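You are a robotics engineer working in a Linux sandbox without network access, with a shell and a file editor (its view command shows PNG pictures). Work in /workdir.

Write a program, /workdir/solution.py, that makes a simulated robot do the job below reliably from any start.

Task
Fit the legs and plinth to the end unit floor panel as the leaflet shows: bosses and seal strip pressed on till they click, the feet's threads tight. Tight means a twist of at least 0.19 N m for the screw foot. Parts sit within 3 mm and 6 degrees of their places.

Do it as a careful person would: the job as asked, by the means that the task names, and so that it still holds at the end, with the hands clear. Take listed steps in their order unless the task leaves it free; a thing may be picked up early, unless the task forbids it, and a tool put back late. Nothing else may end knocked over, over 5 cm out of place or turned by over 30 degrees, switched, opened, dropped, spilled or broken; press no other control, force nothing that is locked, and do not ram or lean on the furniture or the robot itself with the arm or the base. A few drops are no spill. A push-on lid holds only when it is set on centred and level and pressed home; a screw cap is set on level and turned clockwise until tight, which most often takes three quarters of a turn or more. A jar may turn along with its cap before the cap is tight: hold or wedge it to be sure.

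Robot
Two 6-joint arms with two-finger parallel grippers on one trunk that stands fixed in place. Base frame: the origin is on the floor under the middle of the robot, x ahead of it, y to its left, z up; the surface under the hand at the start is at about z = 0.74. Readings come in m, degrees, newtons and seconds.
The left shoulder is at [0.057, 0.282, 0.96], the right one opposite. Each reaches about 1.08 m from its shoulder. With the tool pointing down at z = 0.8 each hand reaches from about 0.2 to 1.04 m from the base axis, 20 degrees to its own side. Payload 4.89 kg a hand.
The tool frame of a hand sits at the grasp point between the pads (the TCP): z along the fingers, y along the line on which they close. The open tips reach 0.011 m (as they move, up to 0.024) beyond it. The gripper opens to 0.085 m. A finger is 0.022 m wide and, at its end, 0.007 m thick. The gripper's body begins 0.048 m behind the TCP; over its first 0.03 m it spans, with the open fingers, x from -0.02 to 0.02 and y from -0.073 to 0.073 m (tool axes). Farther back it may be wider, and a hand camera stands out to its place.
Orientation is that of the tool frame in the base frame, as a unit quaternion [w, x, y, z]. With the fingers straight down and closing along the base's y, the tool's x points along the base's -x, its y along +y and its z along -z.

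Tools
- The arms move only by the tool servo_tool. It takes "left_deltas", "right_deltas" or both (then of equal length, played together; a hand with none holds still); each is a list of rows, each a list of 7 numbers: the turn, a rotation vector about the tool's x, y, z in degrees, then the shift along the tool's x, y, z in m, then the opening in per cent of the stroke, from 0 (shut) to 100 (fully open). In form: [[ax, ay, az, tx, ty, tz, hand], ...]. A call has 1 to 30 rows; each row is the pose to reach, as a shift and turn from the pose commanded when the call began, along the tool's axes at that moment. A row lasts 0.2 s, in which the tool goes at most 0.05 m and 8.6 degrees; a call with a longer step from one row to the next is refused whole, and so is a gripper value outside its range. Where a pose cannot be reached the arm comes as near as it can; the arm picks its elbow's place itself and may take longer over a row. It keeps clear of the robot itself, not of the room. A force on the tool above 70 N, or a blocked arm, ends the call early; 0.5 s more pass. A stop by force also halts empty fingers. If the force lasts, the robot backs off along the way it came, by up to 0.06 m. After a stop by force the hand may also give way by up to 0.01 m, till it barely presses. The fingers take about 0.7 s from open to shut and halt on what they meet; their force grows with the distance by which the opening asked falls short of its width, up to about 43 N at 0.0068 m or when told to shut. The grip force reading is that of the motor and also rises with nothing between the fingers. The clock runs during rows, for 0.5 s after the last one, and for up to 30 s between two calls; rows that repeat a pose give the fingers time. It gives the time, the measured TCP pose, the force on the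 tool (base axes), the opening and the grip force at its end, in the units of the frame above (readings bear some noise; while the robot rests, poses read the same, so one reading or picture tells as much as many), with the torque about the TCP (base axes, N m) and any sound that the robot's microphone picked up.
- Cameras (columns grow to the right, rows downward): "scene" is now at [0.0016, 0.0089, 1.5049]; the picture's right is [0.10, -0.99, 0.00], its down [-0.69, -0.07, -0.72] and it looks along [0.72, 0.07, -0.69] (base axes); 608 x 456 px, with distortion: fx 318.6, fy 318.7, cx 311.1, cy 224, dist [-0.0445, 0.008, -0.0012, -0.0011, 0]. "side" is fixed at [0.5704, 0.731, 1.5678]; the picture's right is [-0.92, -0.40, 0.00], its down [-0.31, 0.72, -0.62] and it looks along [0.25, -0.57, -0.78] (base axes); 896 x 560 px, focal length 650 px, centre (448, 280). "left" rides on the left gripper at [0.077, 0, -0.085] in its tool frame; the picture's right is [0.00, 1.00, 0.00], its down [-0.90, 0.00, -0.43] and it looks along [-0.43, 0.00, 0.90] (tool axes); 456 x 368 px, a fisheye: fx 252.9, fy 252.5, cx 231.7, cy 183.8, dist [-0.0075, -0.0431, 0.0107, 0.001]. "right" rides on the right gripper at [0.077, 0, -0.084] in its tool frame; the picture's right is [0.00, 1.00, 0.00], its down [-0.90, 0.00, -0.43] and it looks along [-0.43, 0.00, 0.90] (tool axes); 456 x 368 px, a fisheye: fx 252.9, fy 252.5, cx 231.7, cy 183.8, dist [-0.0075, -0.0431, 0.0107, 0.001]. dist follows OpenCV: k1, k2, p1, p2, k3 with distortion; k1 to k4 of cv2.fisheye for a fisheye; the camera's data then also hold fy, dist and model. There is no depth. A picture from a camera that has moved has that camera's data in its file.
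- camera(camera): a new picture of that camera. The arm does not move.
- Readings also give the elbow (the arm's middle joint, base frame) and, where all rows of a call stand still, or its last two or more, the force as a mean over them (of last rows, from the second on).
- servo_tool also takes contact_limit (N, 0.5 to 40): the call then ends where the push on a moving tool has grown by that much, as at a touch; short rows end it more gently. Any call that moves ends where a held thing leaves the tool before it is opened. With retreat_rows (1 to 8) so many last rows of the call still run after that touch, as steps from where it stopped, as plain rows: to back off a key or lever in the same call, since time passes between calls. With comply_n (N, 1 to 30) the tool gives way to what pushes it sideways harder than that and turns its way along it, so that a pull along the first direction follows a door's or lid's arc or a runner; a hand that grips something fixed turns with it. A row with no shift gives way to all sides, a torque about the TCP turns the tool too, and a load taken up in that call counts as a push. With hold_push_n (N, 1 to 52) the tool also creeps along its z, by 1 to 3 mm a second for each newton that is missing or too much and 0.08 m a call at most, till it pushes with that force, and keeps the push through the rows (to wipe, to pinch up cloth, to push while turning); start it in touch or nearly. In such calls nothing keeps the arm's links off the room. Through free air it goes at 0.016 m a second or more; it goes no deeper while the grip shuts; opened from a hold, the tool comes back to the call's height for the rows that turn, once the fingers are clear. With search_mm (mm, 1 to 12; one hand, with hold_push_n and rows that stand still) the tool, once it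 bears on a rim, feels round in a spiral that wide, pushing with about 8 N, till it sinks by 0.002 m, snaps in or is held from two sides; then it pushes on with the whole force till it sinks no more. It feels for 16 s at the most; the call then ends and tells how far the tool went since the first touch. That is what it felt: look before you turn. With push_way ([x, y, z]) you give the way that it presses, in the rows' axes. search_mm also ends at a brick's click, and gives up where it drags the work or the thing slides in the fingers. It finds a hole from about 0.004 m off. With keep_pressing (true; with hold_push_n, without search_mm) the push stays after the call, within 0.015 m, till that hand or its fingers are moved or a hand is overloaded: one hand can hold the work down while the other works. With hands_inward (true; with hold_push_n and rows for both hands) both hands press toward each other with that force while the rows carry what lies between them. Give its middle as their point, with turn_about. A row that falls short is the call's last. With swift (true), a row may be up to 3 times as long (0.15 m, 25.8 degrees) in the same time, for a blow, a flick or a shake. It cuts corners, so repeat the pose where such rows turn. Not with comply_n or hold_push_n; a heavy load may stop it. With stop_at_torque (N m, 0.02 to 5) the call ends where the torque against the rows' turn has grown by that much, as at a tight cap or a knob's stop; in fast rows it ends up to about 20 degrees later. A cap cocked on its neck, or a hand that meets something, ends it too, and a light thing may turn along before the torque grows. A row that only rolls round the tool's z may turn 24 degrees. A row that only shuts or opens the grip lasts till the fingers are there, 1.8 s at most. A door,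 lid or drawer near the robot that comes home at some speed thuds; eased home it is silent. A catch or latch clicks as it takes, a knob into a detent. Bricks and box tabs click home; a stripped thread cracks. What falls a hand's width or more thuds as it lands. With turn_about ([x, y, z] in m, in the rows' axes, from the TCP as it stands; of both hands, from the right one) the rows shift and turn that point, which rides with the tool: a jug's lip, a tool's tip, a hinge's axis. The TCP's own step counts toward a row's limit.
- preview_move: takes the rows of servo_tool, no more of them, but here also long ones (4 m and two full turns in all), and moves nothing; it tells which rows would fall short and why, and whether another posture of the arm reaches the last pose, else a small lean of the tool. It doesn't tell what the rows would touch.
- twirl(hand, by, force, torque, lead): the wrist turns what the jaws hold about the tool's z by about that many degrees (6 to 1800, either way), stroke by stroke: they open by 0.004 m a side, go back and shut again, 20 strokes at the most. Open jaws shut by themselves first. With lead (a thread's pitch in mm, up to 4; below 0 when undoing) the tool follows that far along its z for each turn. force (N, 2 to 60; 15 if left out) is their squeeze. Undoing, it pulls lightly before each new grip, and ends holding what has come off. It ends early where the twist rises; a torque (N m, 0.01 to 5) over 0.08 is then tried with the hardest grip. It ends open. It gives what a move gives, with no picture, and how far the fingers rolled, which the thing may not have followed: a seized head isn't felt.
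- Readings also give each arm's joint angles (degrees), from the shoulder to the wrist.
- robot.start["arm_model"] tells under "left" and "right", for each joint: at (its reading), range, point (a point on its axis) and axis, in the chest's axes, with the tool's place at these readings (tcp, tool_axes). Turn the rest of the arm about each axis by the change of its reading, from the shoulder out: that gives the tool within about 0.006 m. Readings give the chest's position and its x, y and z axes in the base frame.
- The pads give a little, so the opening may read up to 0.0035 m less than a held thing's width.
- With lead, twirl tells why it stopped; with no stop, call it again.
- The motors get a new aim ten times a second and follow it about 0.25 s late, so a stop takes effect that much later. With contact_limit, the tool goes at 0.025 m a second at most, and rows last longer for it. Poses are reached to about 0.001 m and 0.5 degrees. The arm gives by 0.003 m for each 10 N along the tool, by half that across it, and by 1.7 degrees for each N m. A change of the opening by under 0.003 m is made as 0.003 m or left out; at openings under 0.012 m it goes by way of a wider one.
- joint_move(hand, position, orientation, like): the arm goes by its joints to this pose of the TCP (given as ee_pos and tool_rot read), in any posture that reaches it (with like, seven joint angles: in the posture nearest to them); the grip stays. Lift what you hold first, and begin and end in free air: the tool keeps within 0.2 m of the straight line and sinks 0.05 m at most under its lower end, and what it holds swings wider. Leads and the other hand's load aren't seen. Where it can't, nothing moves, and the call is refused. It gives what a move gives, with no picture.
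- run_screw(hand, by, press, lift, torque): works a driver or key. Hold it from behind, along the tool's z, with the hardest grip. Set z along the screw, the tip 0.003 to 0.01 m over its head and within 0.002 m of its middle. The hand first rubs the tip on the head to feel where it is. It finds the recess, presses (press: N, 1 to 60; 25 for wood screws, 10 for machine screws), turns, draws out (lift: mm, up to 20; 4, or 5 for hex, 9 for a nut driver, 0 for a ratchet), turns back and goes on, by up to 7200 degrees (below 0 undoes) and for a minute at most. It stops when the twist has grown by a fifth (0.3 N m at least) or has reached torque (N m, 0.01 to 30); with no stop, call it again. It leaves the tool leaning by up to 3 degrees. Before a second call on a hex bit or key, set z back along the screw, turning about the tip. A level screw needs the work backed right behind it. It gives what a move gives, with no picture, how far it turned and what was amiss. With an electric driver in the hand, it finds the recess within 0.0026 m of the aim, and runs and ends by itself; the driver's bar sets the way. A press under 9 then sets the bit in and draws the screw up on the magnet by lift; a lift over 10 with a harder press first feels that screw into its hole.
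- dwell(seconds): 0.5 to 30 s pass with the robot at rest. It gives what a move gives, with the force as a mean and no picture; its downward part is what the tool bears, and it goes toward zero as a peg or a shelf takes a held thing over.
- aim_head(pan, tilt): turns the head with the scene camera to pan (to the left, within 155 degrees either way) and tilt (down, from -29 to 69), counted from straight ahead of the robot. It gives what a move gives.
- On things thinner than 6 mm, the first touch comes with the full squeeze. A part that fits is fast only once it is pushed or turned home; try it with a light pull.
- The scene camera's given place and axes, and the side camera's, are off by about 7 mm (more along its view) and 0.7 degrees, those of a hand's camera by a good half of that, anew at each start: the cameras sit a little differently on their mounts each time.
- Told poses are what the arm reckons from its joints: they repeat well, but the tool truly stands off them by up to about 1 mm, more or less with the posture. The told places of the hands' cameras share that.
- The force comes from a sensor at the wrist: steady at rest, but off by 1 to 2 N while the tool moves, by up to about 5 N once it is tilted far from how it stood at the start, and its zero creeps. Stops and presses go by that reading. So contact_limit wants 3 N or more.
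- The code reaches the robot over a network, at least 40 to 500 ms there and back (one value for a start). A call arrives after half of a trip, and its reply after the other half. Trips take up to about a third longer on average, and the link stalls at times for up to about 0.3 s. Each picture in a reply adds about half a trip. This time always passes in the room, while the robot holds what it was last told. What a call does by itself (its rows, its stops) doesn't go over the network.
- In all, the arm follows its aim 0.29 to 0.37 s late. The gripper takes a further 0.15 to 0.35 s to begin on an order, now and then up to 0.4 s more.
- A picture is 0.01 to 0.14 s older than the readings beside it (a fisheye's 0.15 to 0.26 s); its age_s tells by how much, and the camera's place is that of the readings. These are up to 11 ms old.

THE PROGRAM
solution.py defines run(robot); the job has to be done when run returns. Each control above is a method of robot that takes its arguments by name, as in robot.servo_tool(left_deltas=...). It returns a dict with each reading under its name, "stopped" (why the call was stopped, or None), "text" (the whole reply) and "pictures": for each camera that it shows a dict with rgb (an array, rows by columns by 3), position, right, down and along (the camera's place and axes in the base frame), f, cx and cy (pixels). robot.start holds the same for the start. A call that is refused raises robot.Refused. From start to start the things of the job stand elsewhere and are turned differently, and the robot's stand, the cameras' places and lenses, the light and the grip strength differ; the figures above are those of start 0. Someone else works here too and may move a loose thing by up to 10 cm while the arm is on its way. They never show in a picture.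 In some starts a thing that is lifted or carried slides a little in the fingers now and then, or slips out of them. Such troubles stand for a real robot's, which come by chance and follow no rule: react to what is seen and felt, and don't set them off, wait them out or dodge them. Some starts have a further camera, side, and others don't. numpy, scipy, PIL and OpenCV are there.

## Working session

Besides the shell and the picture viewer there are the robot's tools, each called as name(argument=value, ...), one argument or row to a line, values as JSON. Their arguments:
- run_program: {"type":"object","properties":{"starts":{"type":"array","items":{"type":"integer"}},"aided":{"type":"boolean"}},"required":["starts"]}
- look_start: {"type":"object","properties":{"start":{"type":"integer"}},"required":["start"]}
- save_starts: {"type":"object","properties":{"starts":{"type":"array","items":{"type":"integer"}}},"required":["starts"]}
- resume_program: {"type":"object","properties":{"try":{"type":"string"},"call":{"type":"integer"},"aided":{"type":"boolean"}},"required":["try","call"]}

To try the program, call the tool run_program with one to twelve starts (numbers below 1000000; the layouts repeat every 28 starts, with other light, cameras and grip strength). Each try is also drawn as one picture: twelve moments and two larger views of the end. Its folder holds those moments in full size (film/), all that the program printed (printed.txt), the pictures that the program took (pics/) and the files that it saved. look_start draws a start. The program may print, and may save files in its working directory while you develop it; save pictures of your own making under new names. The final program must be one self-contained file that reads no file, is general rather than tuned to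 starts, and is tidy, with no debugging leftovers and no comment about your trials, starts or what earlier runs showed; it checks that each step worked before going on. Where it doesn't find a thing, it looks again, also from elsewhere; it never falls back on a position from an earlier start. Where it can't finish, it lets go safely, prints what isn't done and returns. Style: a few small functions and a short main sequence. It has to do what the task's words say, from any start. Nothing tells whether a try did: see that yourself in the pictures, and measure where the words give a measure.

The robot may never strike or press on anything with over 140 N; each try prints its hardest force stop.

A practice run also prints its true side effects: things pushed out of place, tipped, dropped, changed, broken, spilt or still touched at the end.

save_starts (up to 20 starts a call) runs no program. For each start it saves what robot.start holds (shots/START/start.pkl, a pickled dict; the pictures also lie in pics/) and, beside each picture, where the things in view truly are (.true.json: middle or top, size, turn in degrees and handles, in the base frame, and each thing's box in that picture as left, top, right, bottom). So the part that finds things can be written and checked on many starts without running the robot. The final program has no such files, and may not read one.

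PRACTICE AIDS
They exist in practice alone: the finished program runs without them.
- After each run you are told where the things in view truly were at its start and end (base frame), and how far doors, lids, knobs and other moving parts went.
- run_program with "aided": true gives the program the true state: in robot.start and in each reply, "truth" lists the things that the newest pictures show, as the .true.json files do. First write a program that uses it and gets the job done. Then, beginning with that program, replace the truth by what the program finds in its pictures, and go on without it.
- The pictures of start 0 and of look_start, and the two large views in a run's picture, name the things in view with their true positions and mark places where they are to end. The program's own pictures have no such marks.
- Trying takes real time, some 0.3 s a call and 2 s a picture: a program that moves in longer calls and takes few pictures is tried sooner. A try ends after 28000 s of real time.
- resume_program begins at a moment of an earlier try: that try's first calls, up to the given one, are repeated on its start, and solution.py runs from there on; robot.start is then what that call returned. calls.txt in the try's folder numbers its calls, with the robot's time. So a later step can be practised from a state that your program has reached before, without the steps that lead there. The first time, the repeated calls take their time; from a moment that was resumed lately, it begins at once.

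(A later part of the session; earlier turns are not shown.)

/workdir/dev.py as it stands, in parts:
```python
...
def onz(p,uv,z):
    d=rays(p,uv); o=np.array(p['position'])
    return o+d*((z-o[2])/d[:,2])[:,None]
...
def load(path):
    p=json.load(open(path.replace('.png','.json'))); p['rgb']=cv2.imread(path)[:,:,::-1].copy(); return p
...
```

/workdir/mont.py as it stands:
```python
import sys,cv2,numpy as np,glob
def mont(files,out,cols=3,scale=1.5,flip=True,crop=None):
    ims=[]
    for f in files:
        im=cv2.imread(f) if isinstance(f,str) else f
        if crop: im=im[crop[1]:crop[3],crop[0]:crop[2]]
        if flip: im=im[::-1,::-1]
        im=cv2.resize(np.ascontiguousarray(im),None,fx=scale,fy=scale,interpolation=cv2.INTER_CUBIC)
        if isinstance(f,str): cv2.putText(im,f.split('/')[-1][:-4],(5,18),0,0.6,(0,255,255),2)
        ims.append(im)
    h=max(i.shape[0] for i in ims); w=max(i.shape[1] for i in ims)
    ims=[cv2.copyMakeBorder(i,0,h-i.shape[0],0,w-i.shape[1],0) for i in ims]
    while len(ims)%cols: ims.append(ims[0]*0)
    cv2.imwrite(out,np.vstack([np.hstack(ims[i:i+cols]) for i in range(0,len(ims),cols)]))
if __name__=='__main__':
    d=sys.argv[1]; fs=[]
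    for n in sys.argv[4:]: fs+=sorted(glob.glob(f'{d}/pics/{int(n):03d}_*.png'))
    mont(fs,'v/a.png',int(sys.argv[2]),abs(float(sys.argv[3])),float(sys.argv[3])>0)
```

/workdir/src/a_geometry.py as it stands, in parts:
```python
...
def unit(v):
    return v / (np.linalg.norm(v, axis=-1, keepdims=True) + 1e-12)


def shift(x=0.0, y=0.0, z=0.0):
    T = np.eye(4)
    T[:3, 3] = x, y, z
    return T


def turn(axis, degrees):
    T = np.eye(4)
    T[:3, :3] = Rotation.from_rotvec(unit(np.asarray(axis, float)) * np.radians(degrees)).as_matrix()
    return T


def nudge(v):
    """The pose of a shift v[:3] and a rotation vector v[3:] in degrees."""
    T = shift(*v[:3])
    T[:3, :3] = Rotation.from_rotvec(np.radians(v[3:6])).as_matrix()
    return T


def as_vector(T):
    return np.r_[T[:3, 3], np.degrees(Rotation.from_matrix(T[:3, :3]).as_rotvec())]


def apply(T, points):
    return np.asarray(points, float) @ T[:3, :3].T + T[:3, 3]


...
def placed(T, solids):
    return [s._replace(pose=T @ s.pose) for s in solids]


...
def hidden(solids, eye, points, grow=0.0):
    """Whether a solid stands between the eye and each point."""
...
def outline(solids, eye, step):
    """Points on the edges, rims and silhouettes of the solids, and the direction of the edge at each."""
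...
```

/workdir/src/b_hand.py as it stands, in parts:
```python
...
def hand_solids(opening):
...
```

View /workdir/v/a.png

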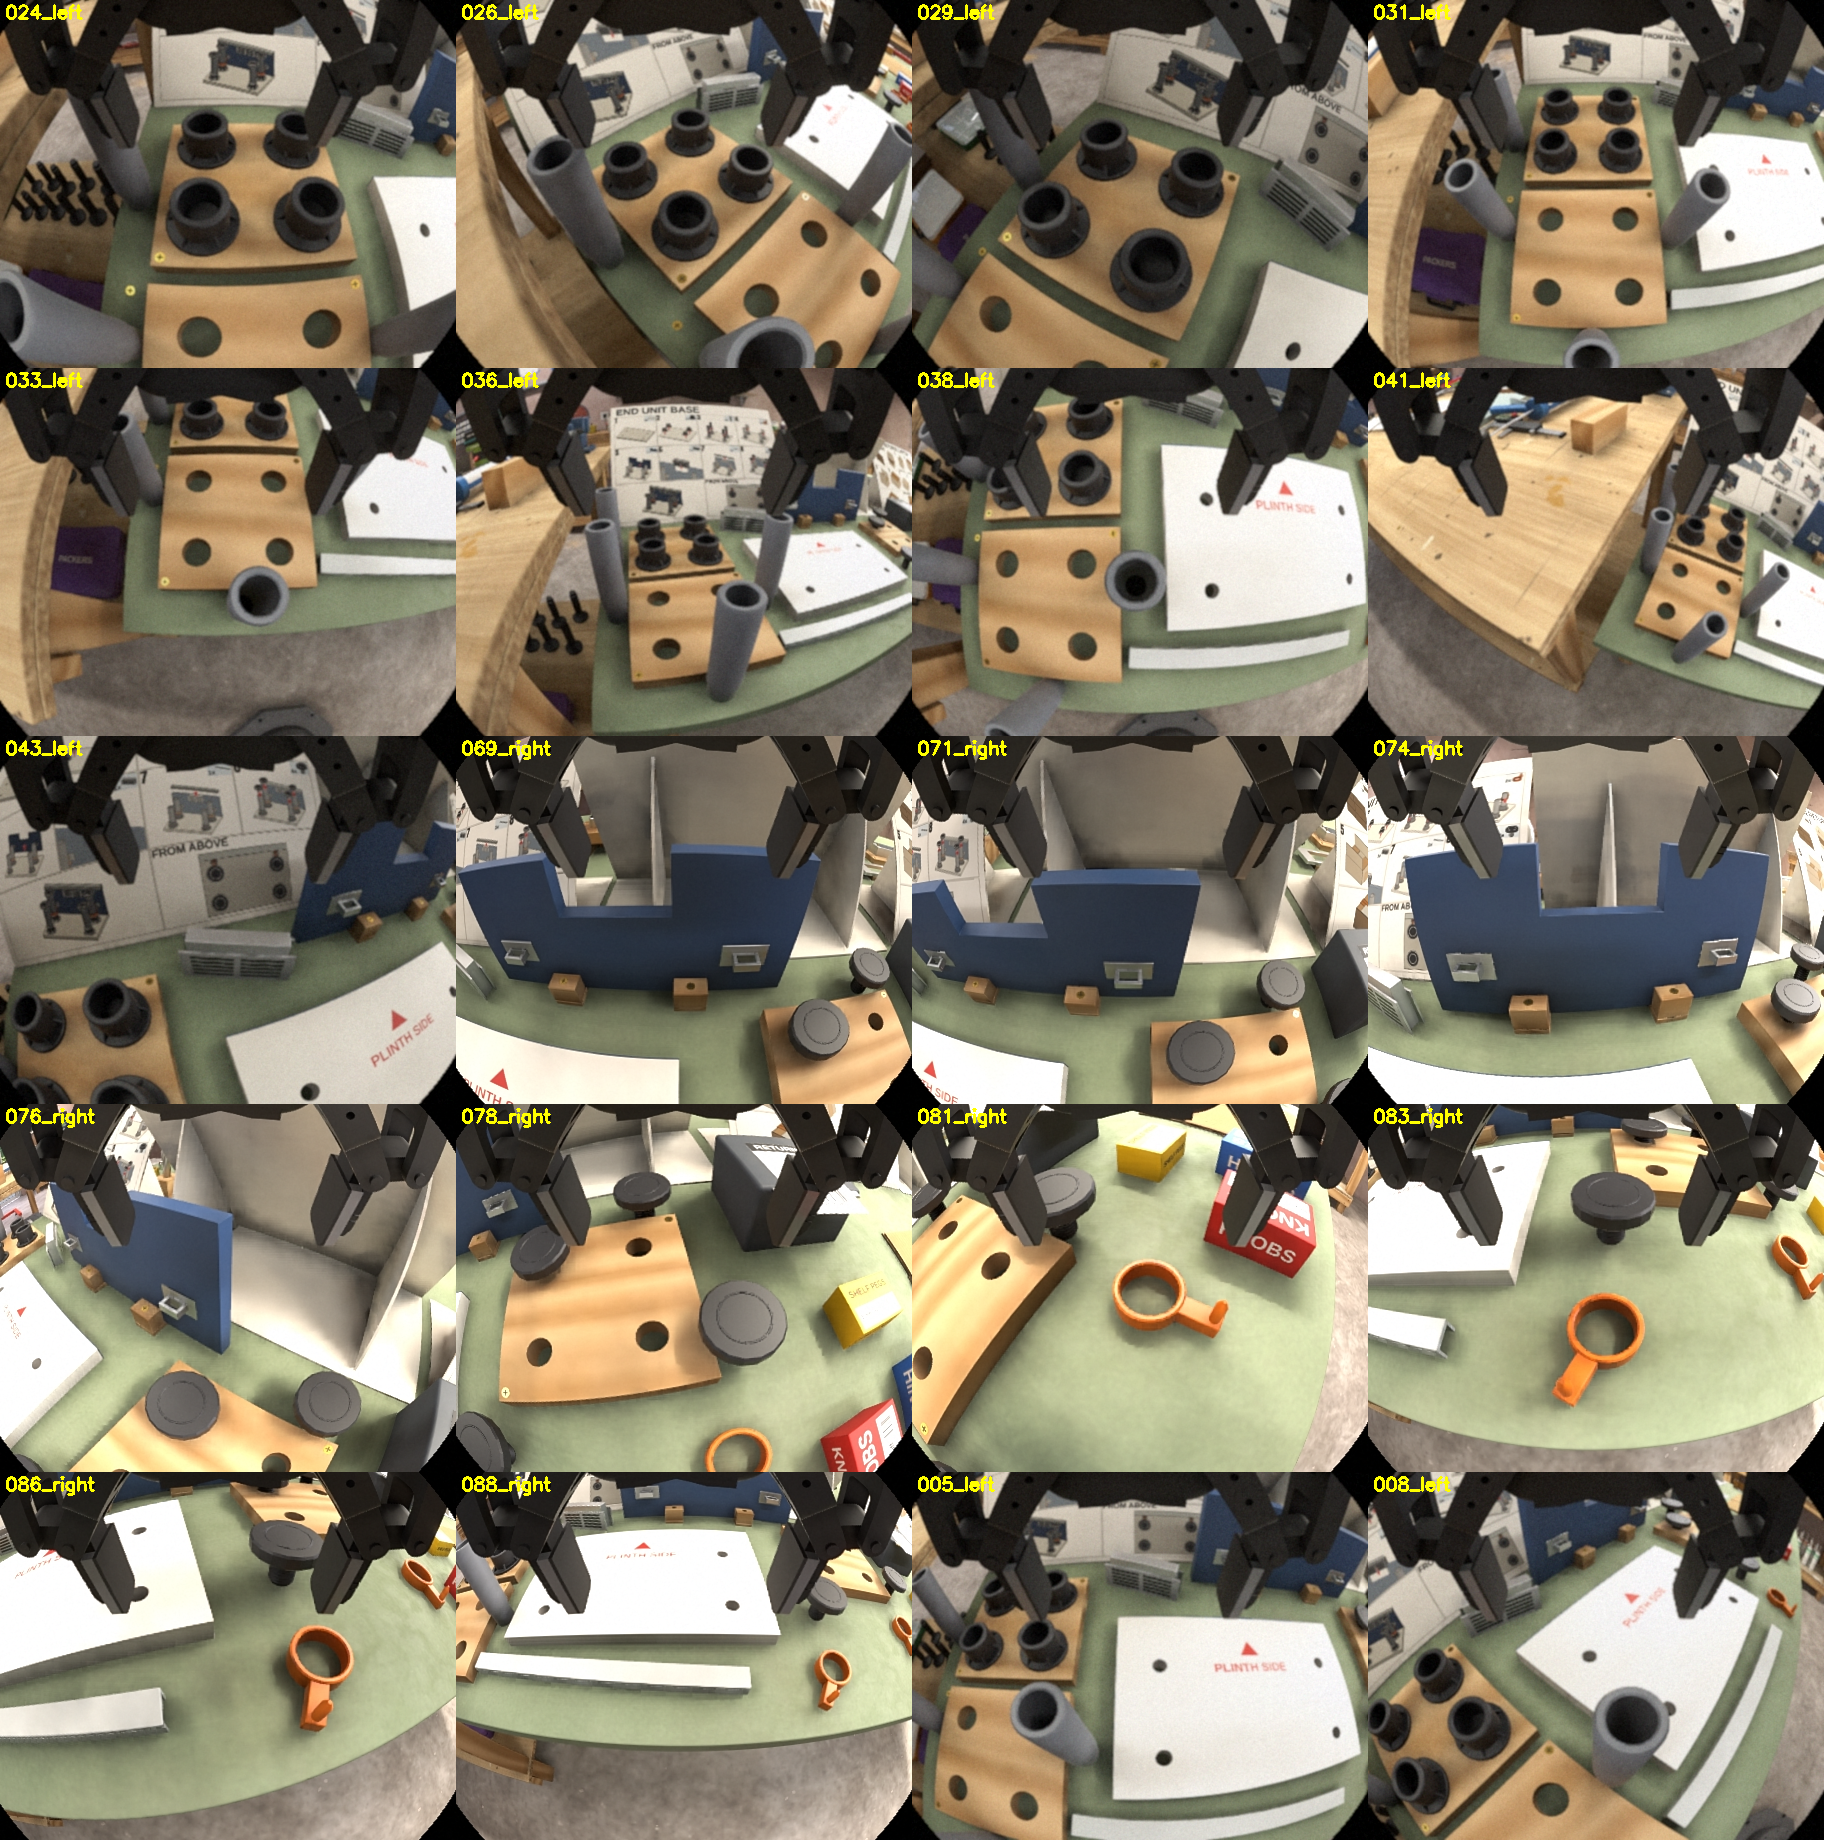

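```bash
cd /workdir; cat > src/d_view.py <<'E'
# ---------------------------------------------------------------- pictures and fitting shapes to them

class View:
    """A picture, where it was taken, and what stood in its way."""

    def __init__(self, picture, mount, blockers=()):
        self.lens, self.mount, self.blockers = picture, mount, list(blockers)
        self.told = shift(*picture["position"])
        axes = np.column_stack([picture["right"], picture["down"], picture["along"]])
        self.told[:3, :3] = Rotation.from_matrix(axes).as_matrix()
        self.rgb = cv2.GaussianBlur(np.asarray(picture["rgb"], np.float32), (0, 0), 0.7)

    @property
    def pose(self):
        return self.told @ self.mount

    def pixels(self, local):
        """Columns and rows of points given in the camera's own frame."""
        lens, k = self.lens, self.lens.get("dist", np.zeros(5))
        x, y, z = local.T
        if lens.get("model") == "fisheye":
            r = np.hypot(x, y) + 1e-12
            t = np.minimum(np.arctan2(r, z), 1.3)
            scale = t * (1 + t * t * (k[0] + t * t * (k[1] + t * t * (k[2] + t * t * k[3])))) / r
            u, v = x * scale, y * scale
        else:
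            x, y = np.clip([x, y] / np.maximum(z, 1e-3), -1.6, 1.6)
            r2 = x * x + y * y
            scale = 1 + r2 * (k[0] + r2 * (k[1] + r2 * k[4]))
            u = x * scale + 2 * k[2] * x * y + k[3] * (r2 + 2 * x * x)
            v = y * scale + 2 * k[3] * x * y + k[2] * (r2 + 2 * y * y)
        return np.c_[lens["f"] * u + lens["cx"], lens.get("fy", lens["f"]) * v + lens["cy"]]

    def project(self, points):
        return self.pixels(apply(inv(self.pose), points))

    def inside(self, uv, border=4):
        rows, columns = self.rgb.shape[:2]
        ok = ((uv > border) & (uv < np.array([columns, rows]) - 1 - border)).all(1)
        if self.lens.get("model") == "fisheye":
            ok &= np.hypot(uv[:, 0] - self.lens["cx"], uv[:, 1] - self.lens["cy"]) < 0.95 * self.lens["f"]
        return ok

    def sample(self, image, uv):
        uv = uv.astype(np.float32)
        return cv2.remap(image, uv[..., 0], uv[..., 1], cv2.INTER_CUBIC, borderMode=cv2.BORDER_REPLICATE)

    def contour(self, shape, pose, others=()):
        """The visible edge points of a shape (in its own frame), their pixels and their normals in the picture."""
        eye = self.pose[:3, 3]
        local_eye = apply(inv(pose), eye)
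        points, along = outline(shape.drawn, local_eye, shape.step)
        keep = ~hidden(shape.solids, local_eye, points, -0.0002)
        world = apply(pose, points[keep])
        uv = self.project(world)
        tangent = unit(self.project(world + 1e-4 * along[keep] @ pose[:3, :3].T) - uv)
        ok = self.inside(uv) & ~hidden(self.blockers + list(others), eye, world, 0.0005)
        return points[keep][ok], uv[ok], tangent[ok] @ np.array([[0, 1], [-1, 0]])

    def edges(self, uv, normals, reach):
        """How far along each normal the best edge lies (pixels), and how clear it is (0 to 1)."""
        s = np.arange(-reach - 1, reach + 1.01, 0.5)
        across = uv[:, None] + s[None, :, None] * normals[:, None]
        side = normals[:, None, ::-1] * np.array([1, -1])
        line = sum(self.sample(self.rgb, across + k * side) for k in (-1, 0, 1)) / 3
        slope = np.linalg.norm(line[:, 2:] - line[:, :-2], axis=2)
        left, mid, right = slope[:, :-2], slope[:, 1:-1], slope[:, 2:]
        s, rows = s[2:-2], np.arange(len(uv))
        clear = mid / (mid + 2 + 0.06 * line[:, 2:-2].mean(2)) * ((mid >= left) & (mid > right))
        best = np.argmax(clear * np.exp(-0.5 * (s / reach) ** 2), axis=1)
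        a, b, c = left[rows, best], mid[rows, best], right[rows, best]
        return s[best] + np.clip(0.25 * (a - c) / (a - 2 * b + c - 1e-6), -0.25, 0.25), clear[rows, best]


def adjust(shape, views, model, spread, reaches, others=()):
    """Least squares on edges. model(x, view) gives the shape's pose as that view's camera would have to be shown it;
    spread is how far each x may be from zero. Returns x and the share of the outline that lies on clear edges."""
    spread = np.asarray(spread, float)
    x, support = np.zeros(len(spread)), 0.0
    for reach in reaches:
        rows, errors, weights = [], [], []
        for view in views:
            points, uv, normals = view.contour(shape, model(x, view), others)
            if len(points) < 6:
                continue
            error, clear = view.edges(uv, normals, reach)
            moved = [view.project(apply(model(x + d, view), points)) - uv for d in np.diag(spread * 1e-3)]
            rows.append(np.column_stack([(m * normals).sum(1) * 1e3 for m in moved]))
            errors.append(error)
            weights.append(clear)
        if not rows:
            return x, 0.0
        J, error, clear = np.vstack(rows), np.concatenate(errors), np.concatenate(weights)
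        step = np.zeros(len(x))
        for width in (reach, 0.5 * reach, 0.3 * reach, 0.3 * reach):
            w = clear ** 2 / (1 + ((error - J @ step) / width) ** 2) ** 2
            step = np.linalg.solve(J.T @ (w[:, None] * J) + np.eye(len(x)), J.T @ (w * error) - x / spread)
        x = x + step * spread
        support = np.mean(np.minimum(clear / 0.5, 1) * np.exp(-0.5 * ((error - J @ step) / 0.8) ** 2))
    return x, support


def fit(shape, pose, views, spread, frame=None, reaches=(6, 4, 3, 2, 2), others=()):
    """Refines a pose; spread bounds its shifts and turns along the axes of frame (the base's, at the pose's origin)."""
    frame = shift(*pose[:3, 3]) if frame is None else frame
    rest = inv(frame) @ pose
    x, support = adjust(shape, views, lambda x, view: frame @ nudge(x) @ rest, spread, reaches, others)
    return frame @ nudge(x) @ rest, support


E
cat > src/c_parts.py <<'E'
# ---------------------------------------------------------------- the parts

class Shape:
    def __init__(self, solids, marks=(), step=0.003):
        self.solids, self.drawn, self.step = solids, solids + list(marks), step


E
cat > off.py <<'E'
import json,glob,sys
for f in ['a_geometry','b_hand','c_parts','d_view']: exec(open(f'/workdir/src/{f}.py').read())
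def loadp(path):
    p=json.load(open(path.replace('.png','.json'))); p['rgb']=cv2.imread(path)[:,:,::-1].copy(); return p
def loadv(path,mount,opening=0.085):
    p=loadp(path); v=View(p,mount); v.name=path
    if p.get('model')=='fisheye': v.blockers=placed(v.told@inv(CAMERA),hand_solids(opening))
    return v
def overlay(v,items,scale=2,crop=True,gam=0.7):
    im=(255*(np.asarray(v.lens['rgb'])[:,:,::-1]/255.)**gam).astype(np.uint8)
    im=cv2.resize(im,None,fx=scale,fy=scale,interpolation=cv2.INTER_CUBIC); al=[]
    for sh,T in items:
        _,uv,_=v.contour(sh,T); al.append(uv)
        for u in (uv+0.5)*scale-0.5: cv2.circle(im,(int(round(u[0])),int(round(u[1]))),1,(0,0,255),-1)
    al=np.vstack(al)
    if crop and len(al):
        lo=np.maximum((al.min(0)-12)*scale,0).astype(int); hi=((al.max(0)+12)*scale).astype(int); im=im[lo[1]:hi[1],lo[0]:hi[0]]
    return im
from mont import mont
E
cat > m1.py <<'E'
from off import *
d='runs/005_start2/pics/'
M={h:np.eye(4) for h in('left','right')}
V={h:[loadv(f,M[h]) for f in sorted(glob.glob(d+f'*_{h}.png'))[1:]] for h in M}
# rectify a panel view
v=V['right'][0]
g=np.stack(np.meshgrid(np.arange(0.13,-0.23,-0.0005),np.arange(0.93,0.67,-0.0005)),-1)
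P=np.c_[g[...,1].ravel(),g[...,0].ravel(),np.full(g[...,0].size,0.758)]
im=v.sample(v.rgb,v.project(P).reshape(*g.shape))
m=(im.mean(2)<130).astype(np.uint8); n,l,st,c=cv2.connectedComponentsWithStats(m)
for s,k in zip(st,c):
    if 150<s[4]<900: print(0.93-k[1]*0.0005-0.8,0.13-k[0]*0.0005+0.05,2*np.sqrt(s[4]/np.pi)*0.5)
E
python3 m1.py
```

```text
0.03158600337268125 0.10622596964586846 13.73891416768399
0.03085996055226825 -0.10897633136094674 12.70366530947592
-0.06620098846787481 0.10628665568369029 13.900147514093545
-0.06681680000000001 -0.10815600000000002 14.104739588693908
-0.1259006309148265 -0.1751577287066246 10.045109950630787
```

```bash
cd /workdir; cat >> off.py <<'E'
def shapefit(fn,par,poses,views,pspread,mounts=None,reaches=(6,4,3,2,2,2),step=0.002,fixed=(),mspread=(0.004,)*3+(0.5,)*3):
    """offline: fit shape parameters, several poses and (optionally) camera mounts"""
    names=[k for k in par if k not in fixed]; hs=list(mounts or [])
    sp=np.r_[[0.003]*len(names),np.tile(pspread,len(poses)),np.tile(mspread,len(hs))]; x=np.zeros(len(sp))
    def unpack(x):
        p=dict(par); p.update({k:par[k]+x[i] for i,k in enumerate(names)}); o=len(names)
        Ts=[shift(*T[:3,3])@nudge(x[o+6*i:o+6*i+6])@shift(*-T[:3,3])@T for i,T in enumerate(poses)]; o+=6*len(poses)
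        return p,Ts,{h:mounts[h]@nudge(x[o+6*i:o+6*i+6]) for i,h in enumerate(hs)}
    for reach in reaches:
        p,Ts,Ms=unpack(x); sh=Shape(*fn(p),step=step); R=[];E=[];W=[]
        alt=[unpack(x+d) for d in np.diag(sp*1e-3)]; ash=[Shape(*fn(a[0])) for a in alt]
        for v in views:
            h=v.name.split('_')[-1][:-4]
            if h in Ms: v.mount=Ms[h]
            for j,T in enumerate(Ts):
              for k,s in enumerate(sh.drawn):
                one=Shape(sh.solids,step=step); one.drawn=[s]
                pts,uv,n=v.contour(one,T)
                if len(pts)<2: continue
                e,c=v.edges(uv,n,reach); loc=apply(inv(s.pose),pts)/(s.half+1e-12); cols=[]
                for a,b in zip(alt,ash):
                    q=apply(a[1][j]@b.drawn[k].pose,loc*(b.drawn[k].half+1e-12))
                    cols.append(((v.pixels(apply(inv(v.told@a[2].get(h,v.mount)),q))-uv)*n).sum(1)*1e3)
                R.append(np.column_stack(cols));E.append(e);W.append(c)
        J,e,c=np.vstack(R),np.concatenate(E),np.concatenate(W); st=np.zeros(len(x))
        for width in (reach,0.5*reach,0.3*reach,0.3*reach):
            w=c**2/(1+((e-J@st)/width)**2)**2
            st=np.linalg.solve(J.T@(w[:,None]*J)+np.eye(len(x)),J.T@(w*e)-x/sp)
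        x=x+st*sp
    p,Ts,Ms=unpack(x); print('med|e|',np.median(np.abs(e-J@st)).round(2),len(e),{k:round(float(v)*1000,1) for k,v in p.items()})
    for T in Ts: print('   ',np.round(T[:3,3],4),np.round(as_vector(T)[3:],2))
    for h in Ms:
        print('   mount',h,np.round(as_vector(Ms[h])*[1e3,1e3,1e3,1,1,1],2))
    for v in views:
        h=v.name.split('_')[-1][:-4]
        if h in Ms: v.mount=Ms[h]
    return Shape(*fn(p)),Ts,Ms
E
cat > m2.py <<'E'
from off import *
import pickle
d='runs/005_start2/pics/'
M={h:np.eye(4) for h in('left','right')}
V={h:[loadv(f,M[h]) for f in sorted(glob.glob(d+f'*_{h}.png'))[1:]] for h in M}
def panel(p): return [box(-p['w'],p['w'],-p['l'],p['l'],-0.018,0)],[rod(p['r'],0,0,x,s*p['y']) for x in(p['x1'],p['x2']) for s in(-1,1)]
par=dict(w=.1,l=.15,r=.006,y=.108,x1=.032,x2=-.066)
for h in M:
    sh,Ts,Ms=shapefit(panel,par,[shift(.8,-.05,.758)],V[h][:7],[.005,.005,.005,.3,.3,1],{h:M[h]},reaches=(10,8,6,4,3,2,2))
    M[h]=Ms[h]
    for v in V[h]: v.mount=M[h]
    for v in V[h][:7]:
        T,s=fit(sh,Ts[0],[v],[.003,.003,1e-6,1e-3,1e-3,1]); print('      ',np.round((T-Ts[0])[:2,3]*1000,2),round(s,2))
pickle.dump(M,open('m5.pkl','wb'))
E
time python3 m2.py
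```

```text
med|e| 0.13 3716 {'w': 99.7, 'l': 150.3, 'r': 7.1, 'y': 105.1, 'x1': 33.5, 'x2': -61.6}
    [ 0.8002 -0.0502  0.7576] [0.01 0.08 0.26]
   mount left [-1.15  1.19  0.17 -0.64  0.21  0.12]
       [0.1  0.07] 0.98
       [-0.03  0.13] 0.87
       [-0.08  0.03] 0.99
       [0. 0.] 0.9
       [-0.02  0.03] 0.84
       [ 0.01 -0.16] 0.97
       [-0.04 -0.08] 0.89
med|e| 0.14 3723 {'w': 100.2, 'l': 151.1, 'r': 7.3, 'y': 105.6, 'x1': 33.7, 'x2': -61.9}
    [ 0.7997 -0.0497  0.7591] [-0.05 -0.02 -0.06]
   mount right [-0.67  3.2   5.65  0.24  0.16 -0.12]
       [0.08 0.11] 0.98
       [-0.06 -0.27] 0.99
       [-0.04  0.  ] 0.95
       [0.03 0.15] 0.98
       [0.04 0.2 ] 0.88
       [ 0.05 -0.18] 0.98
       [-0.18  0.06] 0.98
real	0m3.311s
user	0m4.685s
sys	0m0.272s
```

```bash
cd /workdir; cat > m3.py <<'E'
from off import *
import pickle
d='runs/005_start2/pics/'
M=pickle.load(open('m5.pkl','rb'))
V={int(f.split('/')[-1][:3]):loadv(f,M[h]) for h in M for f in sorted(glob.glob(d+f'*_{h}.png'))[1:]}
G=lambda *a:[V[i] for i in a]
flat=[.002,.002,.001,.01,.01,.01]; yaw=[.003,.003,.001,.01,.01,3]
ims=[]
def boss(p): return [rod(p['rf'],0,p['hf']),rod(p['rs'],p['hf'],p['h'])],[rod(p['ri'],p['h'],p['h'])]
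sh,Ts,_=shapefit(boss,dict(rf=.029,hf=.004,rs=.021,h=.032,ri=.0165),[shift(x,y,.758) for x in(.854,.936) for y in(.183,.267)],G(24,26,29,5,8),flat,reaches=(3,3,2,2))
ims+=[overlay(V[29],[(sh,Ts[0])],4),overlay(V[24],[(sh,Ts[1])],4)]
def tube(p): return [rod(p['r'],0,p['h'])],[rod(p['ri'],p['h'],p['h'])]
sh,Ts,_=shapefit(tube,dict(r=.0165,h=.13,ri=.011),[shift(.631,.221,.74),shift(.745,.13,.74)],G(33,36,38,31,5,8,41),flat,reaches=(4,3,2,2))
ims+=[overlay(V[38],[(sh,Ts[1])],4)]
def foot(p): return [rod(p['r'],p['z'],p['h']),rod(p['rs'],0,p['z'])],[]
sh,Ts,_=shapefit(foot,dict(r=.028,z=.031,h=.042,rs=.01),[shift(.965,-.407,.74),shift(.814,-.454,.74),shift(.906,-.313,.74)],G(69,71,76,78,81),flat,reaches=(4,3,2,2))
ims+=[overlay(V[78],[(sh,Ts[1])],4),overlay(V[81],[(sh,Ts[1])],4)]
def ring(p): return [rod(p['r'],0,p['h']),box(0.02,p['e'],-p['w'],p['w'],0,p['ha']),box(p['px']-p['pt'],p['px']+p['pt'],-p['pw'],p['pw'],p['ha'],p['hp'])],[rod(p['ri'],p['h'],p['h'])]
sh,Ts,_=shapefit(ring,dict(r=.021,h=.014,e=.045,w=.006,ha=.009,px=.0415,pt=.002,pw=.004,hp=.026,ri=.017),[shift(x,y,.74)@turn(Z,a+90)@shift(-.012) for x,y,a in((.655,-.253,61),(.719,-.435,92))],G(81,83,86,88,78),yaw,reaches=(4,3,2,2))
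ims+=[overlay(V[i],[(sh,Ts[j])],4) for i,j in((81,1),(83,0),(86,0))]
def board(p):
    t=p['t']; s=[box(-t,t,-p['l'],p['l'],0,p['n'])]
    for k in(-1,1): s+=[box(-t,t,k*p['w'],k*p['l'],p['n'],p['h']),box(-t-.001,-t,k*p['y']-p['pw'],k*p['y']+p['pw'],p['p0'],p['p1']),box(-t-p['d'],-t,k*p['y']-p['sw'],k*p['y']+p['sw'],p['s0'],p['s1'])]
    return s,[box(-t-p['i0'],-t-p['i1'],k*p['y']-p['iw'],k*p['y']+p['iw'],p['s1'],p['s1']) for k in(-1,1)]
sh,Ts,_=shapefit(board,dict(t=.008,l=.15,n=.09,w=.045,h=.14,y=.105,pw=.019,p0=.04,p1=.066,d=.016,sw=.01,s0=.048,s1=.058,i0=.014,i1=.003,iw=.008),[shift(.983,-.15,.746)],G(69,71,74,76,43),[.003,.003,.0005,.3,.3,.5],reaches=(5,4,3,2,2))
ims+=[overlay(V[i],[(sh,Ts[0])],3)[-280:,-330:] for i in(69,71,76)]
def grille(p): return [box(-p['t'],p['t'],-p['l'],p['l'],0,p['h'])]+[box(k*p['f0'],k*p['f1'],-p['fl'],p['fl'],0,p['fh']) for k in(-1,1)],[]
sh,Ts,_=shapefit(grille,dict(t=.008,l=.044,h=.05,f0=.0088,f1=.011,fl=.051,fh=.04),[shift(.969,.069,.74)@turn(Z,-20)],G(43,29,24,26,74,69),yaw,reaches=(3,3,2,2))
ims+=[overlay(V[i],[(sh,Ts[0])],4) for i in(43,29)]
print(V[88].pose)
cv2.imwrite('v/a.png',np.vstack([np.hstack([cv2.resize(cv2.copyMakeBorder(i,0,max(0,i.shape[1]-i.shape[0]),0,max(0,i.shape[0]-i.shape[1]),0),(400,400)) for i in (ims+ims)[k:k+5]]) for k in range(0,len(ims),5)]))
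E
time python3 m3.py
```

```text
med|e| 0.38 4935 {'rf': 29.1, 'hf': 0.1, 'rs': 20.8, 'h': 30.0, 'ri': 14.7}
    [0.854  0.1831 0.7592] [ 0. -0. -0.]
    [0.8536 0.267  0.7592] [ 0. -0. -0.]
    [0.9361 0.1834 0.7588] [ 0. -0.  0.]
    [0.9356 0.2674 0.7591] [ 0.  0. -0.]
med|e| 0.48 2339 {'r': 16.3, 'h': 129.3, 'ri': 11.0}
    [0.6306 0.221  0.7403] [-0.  0. -0.]
    [0.7449 0.13   0.7396] [ 0. -0.  0.]
med|e| 0.42 1413 {'r': 27.7, 'z': 34.1, 'h': 43.0, 'rs': 10.1}
    [ 0.9642 -0.4071  0.7404] [-0. -0.  0.]
    [ 0.8142 -0.4531  0.7406] [-0.  0.  0.]
    [ 0.9055 -0.3126  0.7402] [-0.  0.  0.]
med|e| 0.38 1540 {'r': 20.7, 'h': 13.3, 'e': 44.7, 'w': 5.9, 'ha': 11.7, 'px': 41.4, 'pt': 3.3, 'pw': 2.8, 'hp': 25.7, 'ri': 17.0}
    [ 0.6656 -0.2585  0.742 ] [ -0.    -0.   150.56]
    [ 0.7317 -0.4342  0.742 ] [  -0.      0.   -177.62]
med|e| 0.4 5309 {'t': 7.8, 'l': 150.6, 'n': 90.9, 'w': 45.4, 'h': 141.5, 'y': 105.7, 'pw': 20.0, 'p0': 37.7, 'p1': 62.6, 'd': 15.8, 'sw': 11.1, 's0': 46.7, 's1': 54.6, 'i0': 12.8, 'i1': 4.4, 'iw': 7.8}
    [ 0.9835 -0.149   0.7469] [ 0.05 -0.37  0.03]
med|e| 0.45 1774 {'t': 8.3, 'l': 44.3, 'h': 50.0, 'f0': 9.9, 'f1': 9.8, 'fl': 50.9, 'fh': 40.3}
    [0.969  0.0694 0.7395] [ -0.     0.   -20.62]
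[[-2.44857133e-03  8.40478160e-01  5.41839891e-01  5.55458448e-01]
 [ 9.99986848e-01 -3.83846250e-04  5.11434016e-03 -1.01065746e-01]
 [ 4.50647441e-03  5.41845288e-01 -8.40466166e-01  9.46106963e-01]
 [ 0.00000000e+00  0.00000000e+00  0.00000000e+00  1.00000000e+00]]
real	0m5.805s
user	0m5.911s
sys	0m1.405s
```

View /workdir/v/a.png

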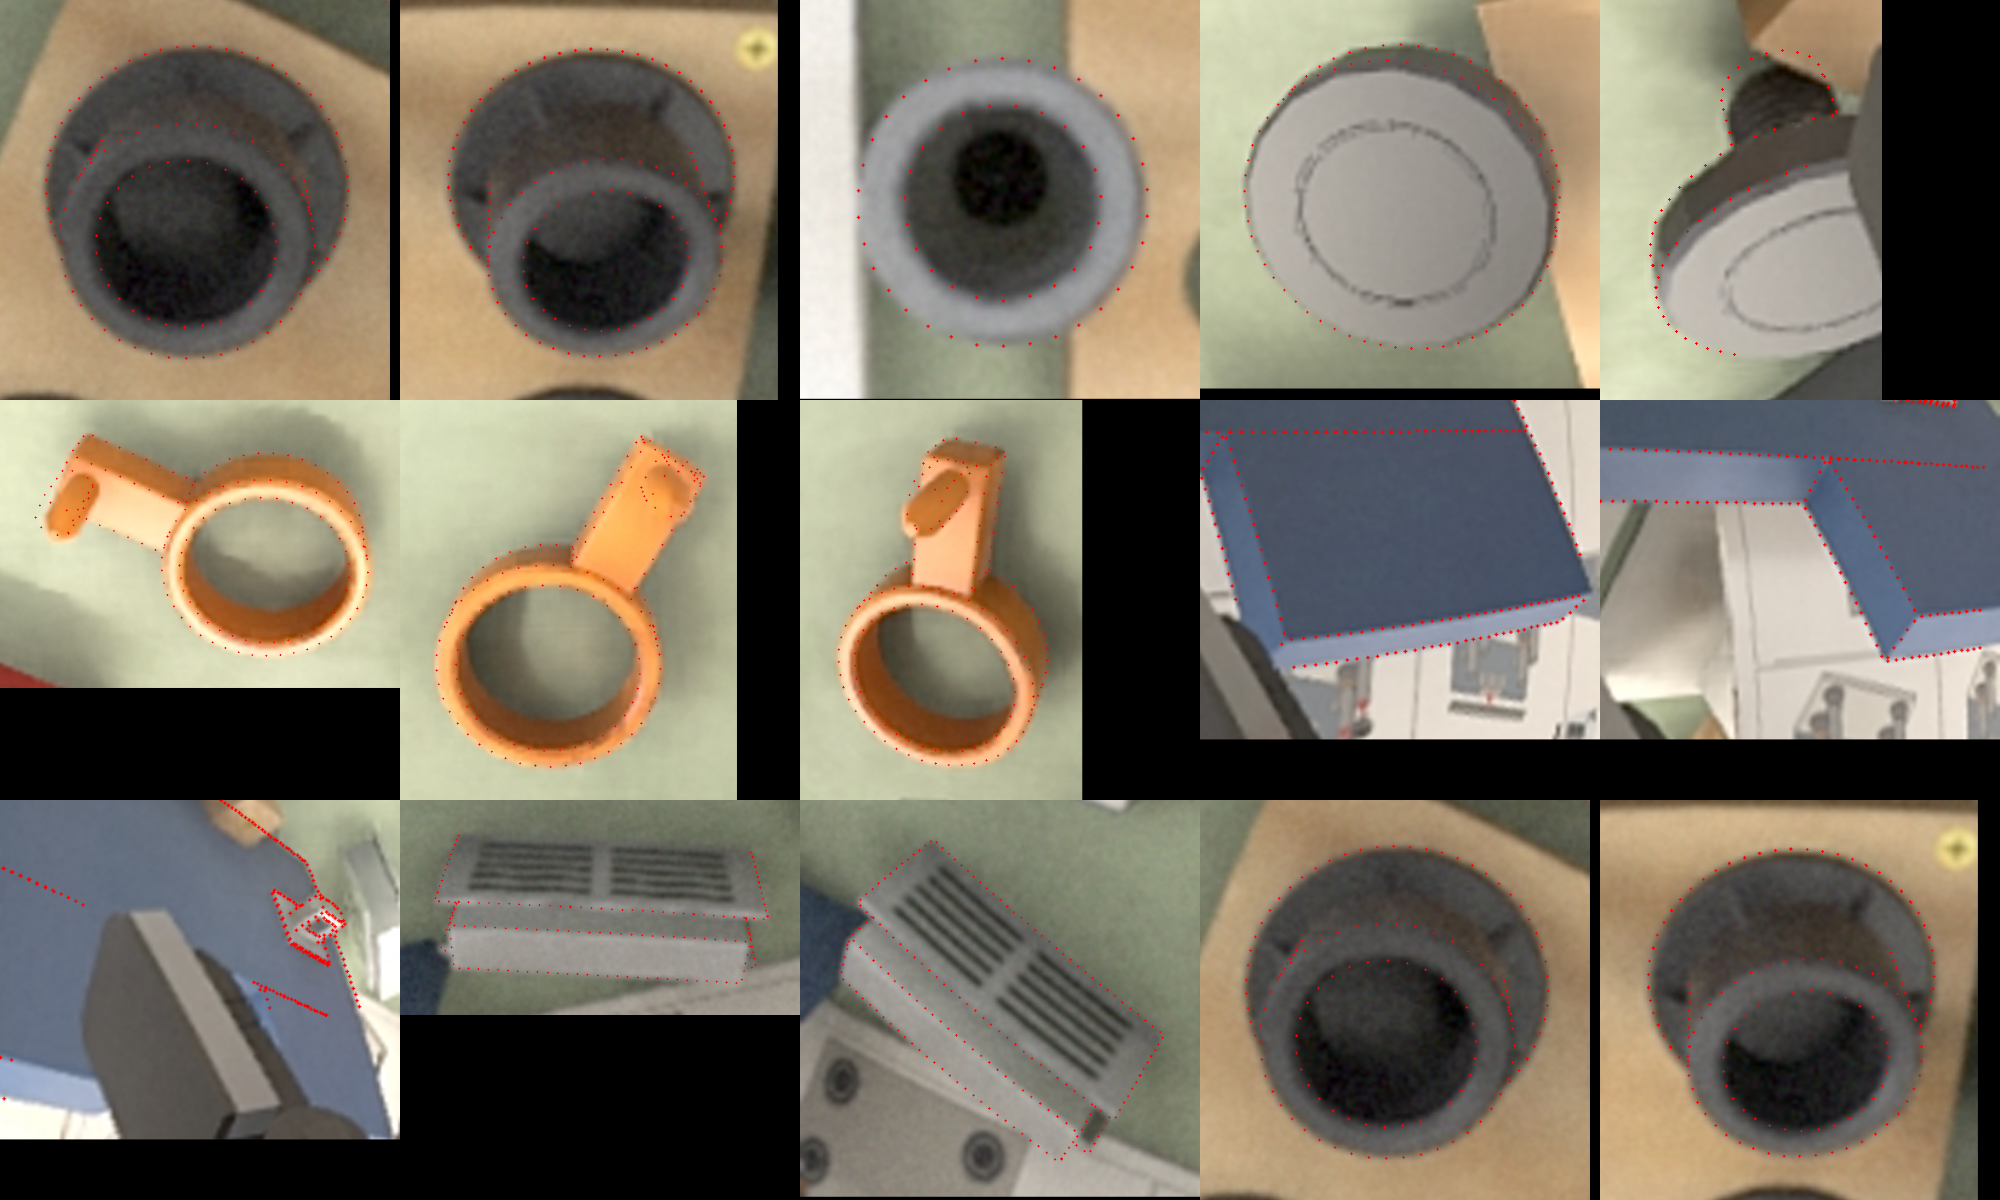

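```bash
cd /workdir; sed -i "s/par=dict(w=.1,l=.15,r=.006,y=.108,x1=.032,x2=-.066)/par=dict(w=.0995,l=.15,r=.007,y=.105,x1=.0335,x2=-.0615)/; s/reaches=(10,8,6,4,3,2,2))/reaches=(10,8,6,4,3,2,2),fixed=('l','y'))/" m2.py; python3 m2.py | grep -v '^      '; python3 m3.py | grep med; cat > m4.py <<'E'
from off import *
import pickle
d='runs/005_start2/pics/'
M=pickle.load(open('m5.pkl','rb'))
V={int(f.split('/')[-1][:3]):loadv(f,M[h]) for h in M for f in sorted(glob.glob(d+f'*_{h}.png'))[1:]}
def plane(v,o,a,b,ra,rb,res=0.0002):
    g=np.stack(np.meshgrid(np.arange(*ra,res),np.arange(rb[1],rb[0],-res)),-1)
    P=np.array(o)+g[...,:1]*np.array(a)+g[...,1:]*np.array(b)
    im=v.sample(np.asarray(v.lens['rgb'],np.float32),v.project(P.reshape(-1,3)).reshape(*g.shape))
    im=(255*(np.clip(im,0,255)/255)**0.7).astype(np.uint8)[:,:,::-1].copy()
    for t in np.arange(np.ceil(ra[0]*100)/100,ra[1],0.01): im[::6,min(int(round((t-ra[0])/res)),im.shape[1]-1)]=(0,0,255)
    for t in np.arange(np.ceil(rb[0]*100)/100,rb[1],0.01): im[min(int(round((rb[1]-t)/res)),im.shape[0]-1),::6]=(0,0,255)
    return im
if __name__=='__main__':
  ims=[]
  for i,o in((36,(.6306,.221,.74)),(31,(.7449,.13,.74)),(26,(.887,.33,.74)),(88,(.7449,.13,.74))):
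    a=unit(np.cross(np.array(o)-V[i].pose[:3,3],Z)); ims.append(plane(V[i],o,a,Z,(-.03,.03),(-.03,.07)))
  ims.append(plane(V[71],(.983,-.2545,.746+.0545),-Y,X,(-.03,.03),(-.05,.05)))
  ims.append(plane(V[88],(.65,-.14,.752),-Y,X,(-.04,.04),(-.05,.05)))
  cv2.imwrite('v/a.png',np.hstack([i[:500] for i in ims]))
  for n,z in (('bench',None),):
    import dev
    def tri(obs):
        o=[]
        for i,uv in obs:
            v=V[i]; p=dict(v.lens); T=v.pose; p.update(position=T[:3,3],right=T[:3,0],down=T[:3,1],along=T[:3,2]); o.append((p,(455-uv[0],367-uv[1])))
        return dev.tri(o)
    print('bench corner',tri([(41,(1533-1368,658-368)),(33,(28,724-368))]))
E
python3 m4.py
```

```text
med|e| 0.13 3740 {'w': 99.4, 'l': 150.0, 'r': 7.1, 'y': 105.0, 'x1': 33.4, 'x2': -61.5}
    [ 0.8002 -0.0499  0.7575] [0.01 0.06 0.27]
   mount left [-1.14  1.08  0.67 -0.65  0.21  0.12]
med|e| 0.15 3678 {'w': 99.4, 'l': 150.0, 'r': 7.3, 'y': 105.0, 'x1': 33.5, 'x2': -61.4}
    [ 0.7996 -0.0491  0.7589] [-0.07 -0.04 -0.18]
   mount right [-0.35  2.97  7.39  0.26  0.08 -0.03]
med|e| 0.43 5564 {'rf': 29.1, 'hf': 0.1, 'rs': 20.7, 'h': 29.9, 'ri': 14.7}
med|e| 0.52 2340 {'r': 16.3, 'h': 129.1, 'ri': 11.0}
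med|e| 0.32 1417 {'r': 27.7, 'z': 32.6, 'h': 41.2, 'rs': 10.0}
med|e| 0.42 1522 {'r': 20.6, 'h': 13.1, 'e': 44.6, 'w': 5.8, 'ha': 11.6, 'px': 41.5, 'pt': 3.5, 'pw': 2.8, 'hp': 25.4, 'ri': 17.0}
med|e| 0.37 5325 {'t': 7.8, 'l': 150.0, 'n': 90.4, 'w': 45.3, 'h': 140.9, 'y': 105.4, 'pw': 20.0, 'p0': 37.6, 'p1': 62.4, 'd': 15.7, 'sw': 11.1, 's0': 46.3, 's1': 54.2, 'i0': 12.7, 'i1': 4.3, 'iw': 7.8}
med|e| 0.45 1770 {'t': 8.1, 'l': 44.0, 'h': 51.3, 'f0': 8.5, 'f1': 8.6, 'fl': 51.4, 'fh': 40.3}
bench corner [0.52535227 0.37338835 0.87739863]
```

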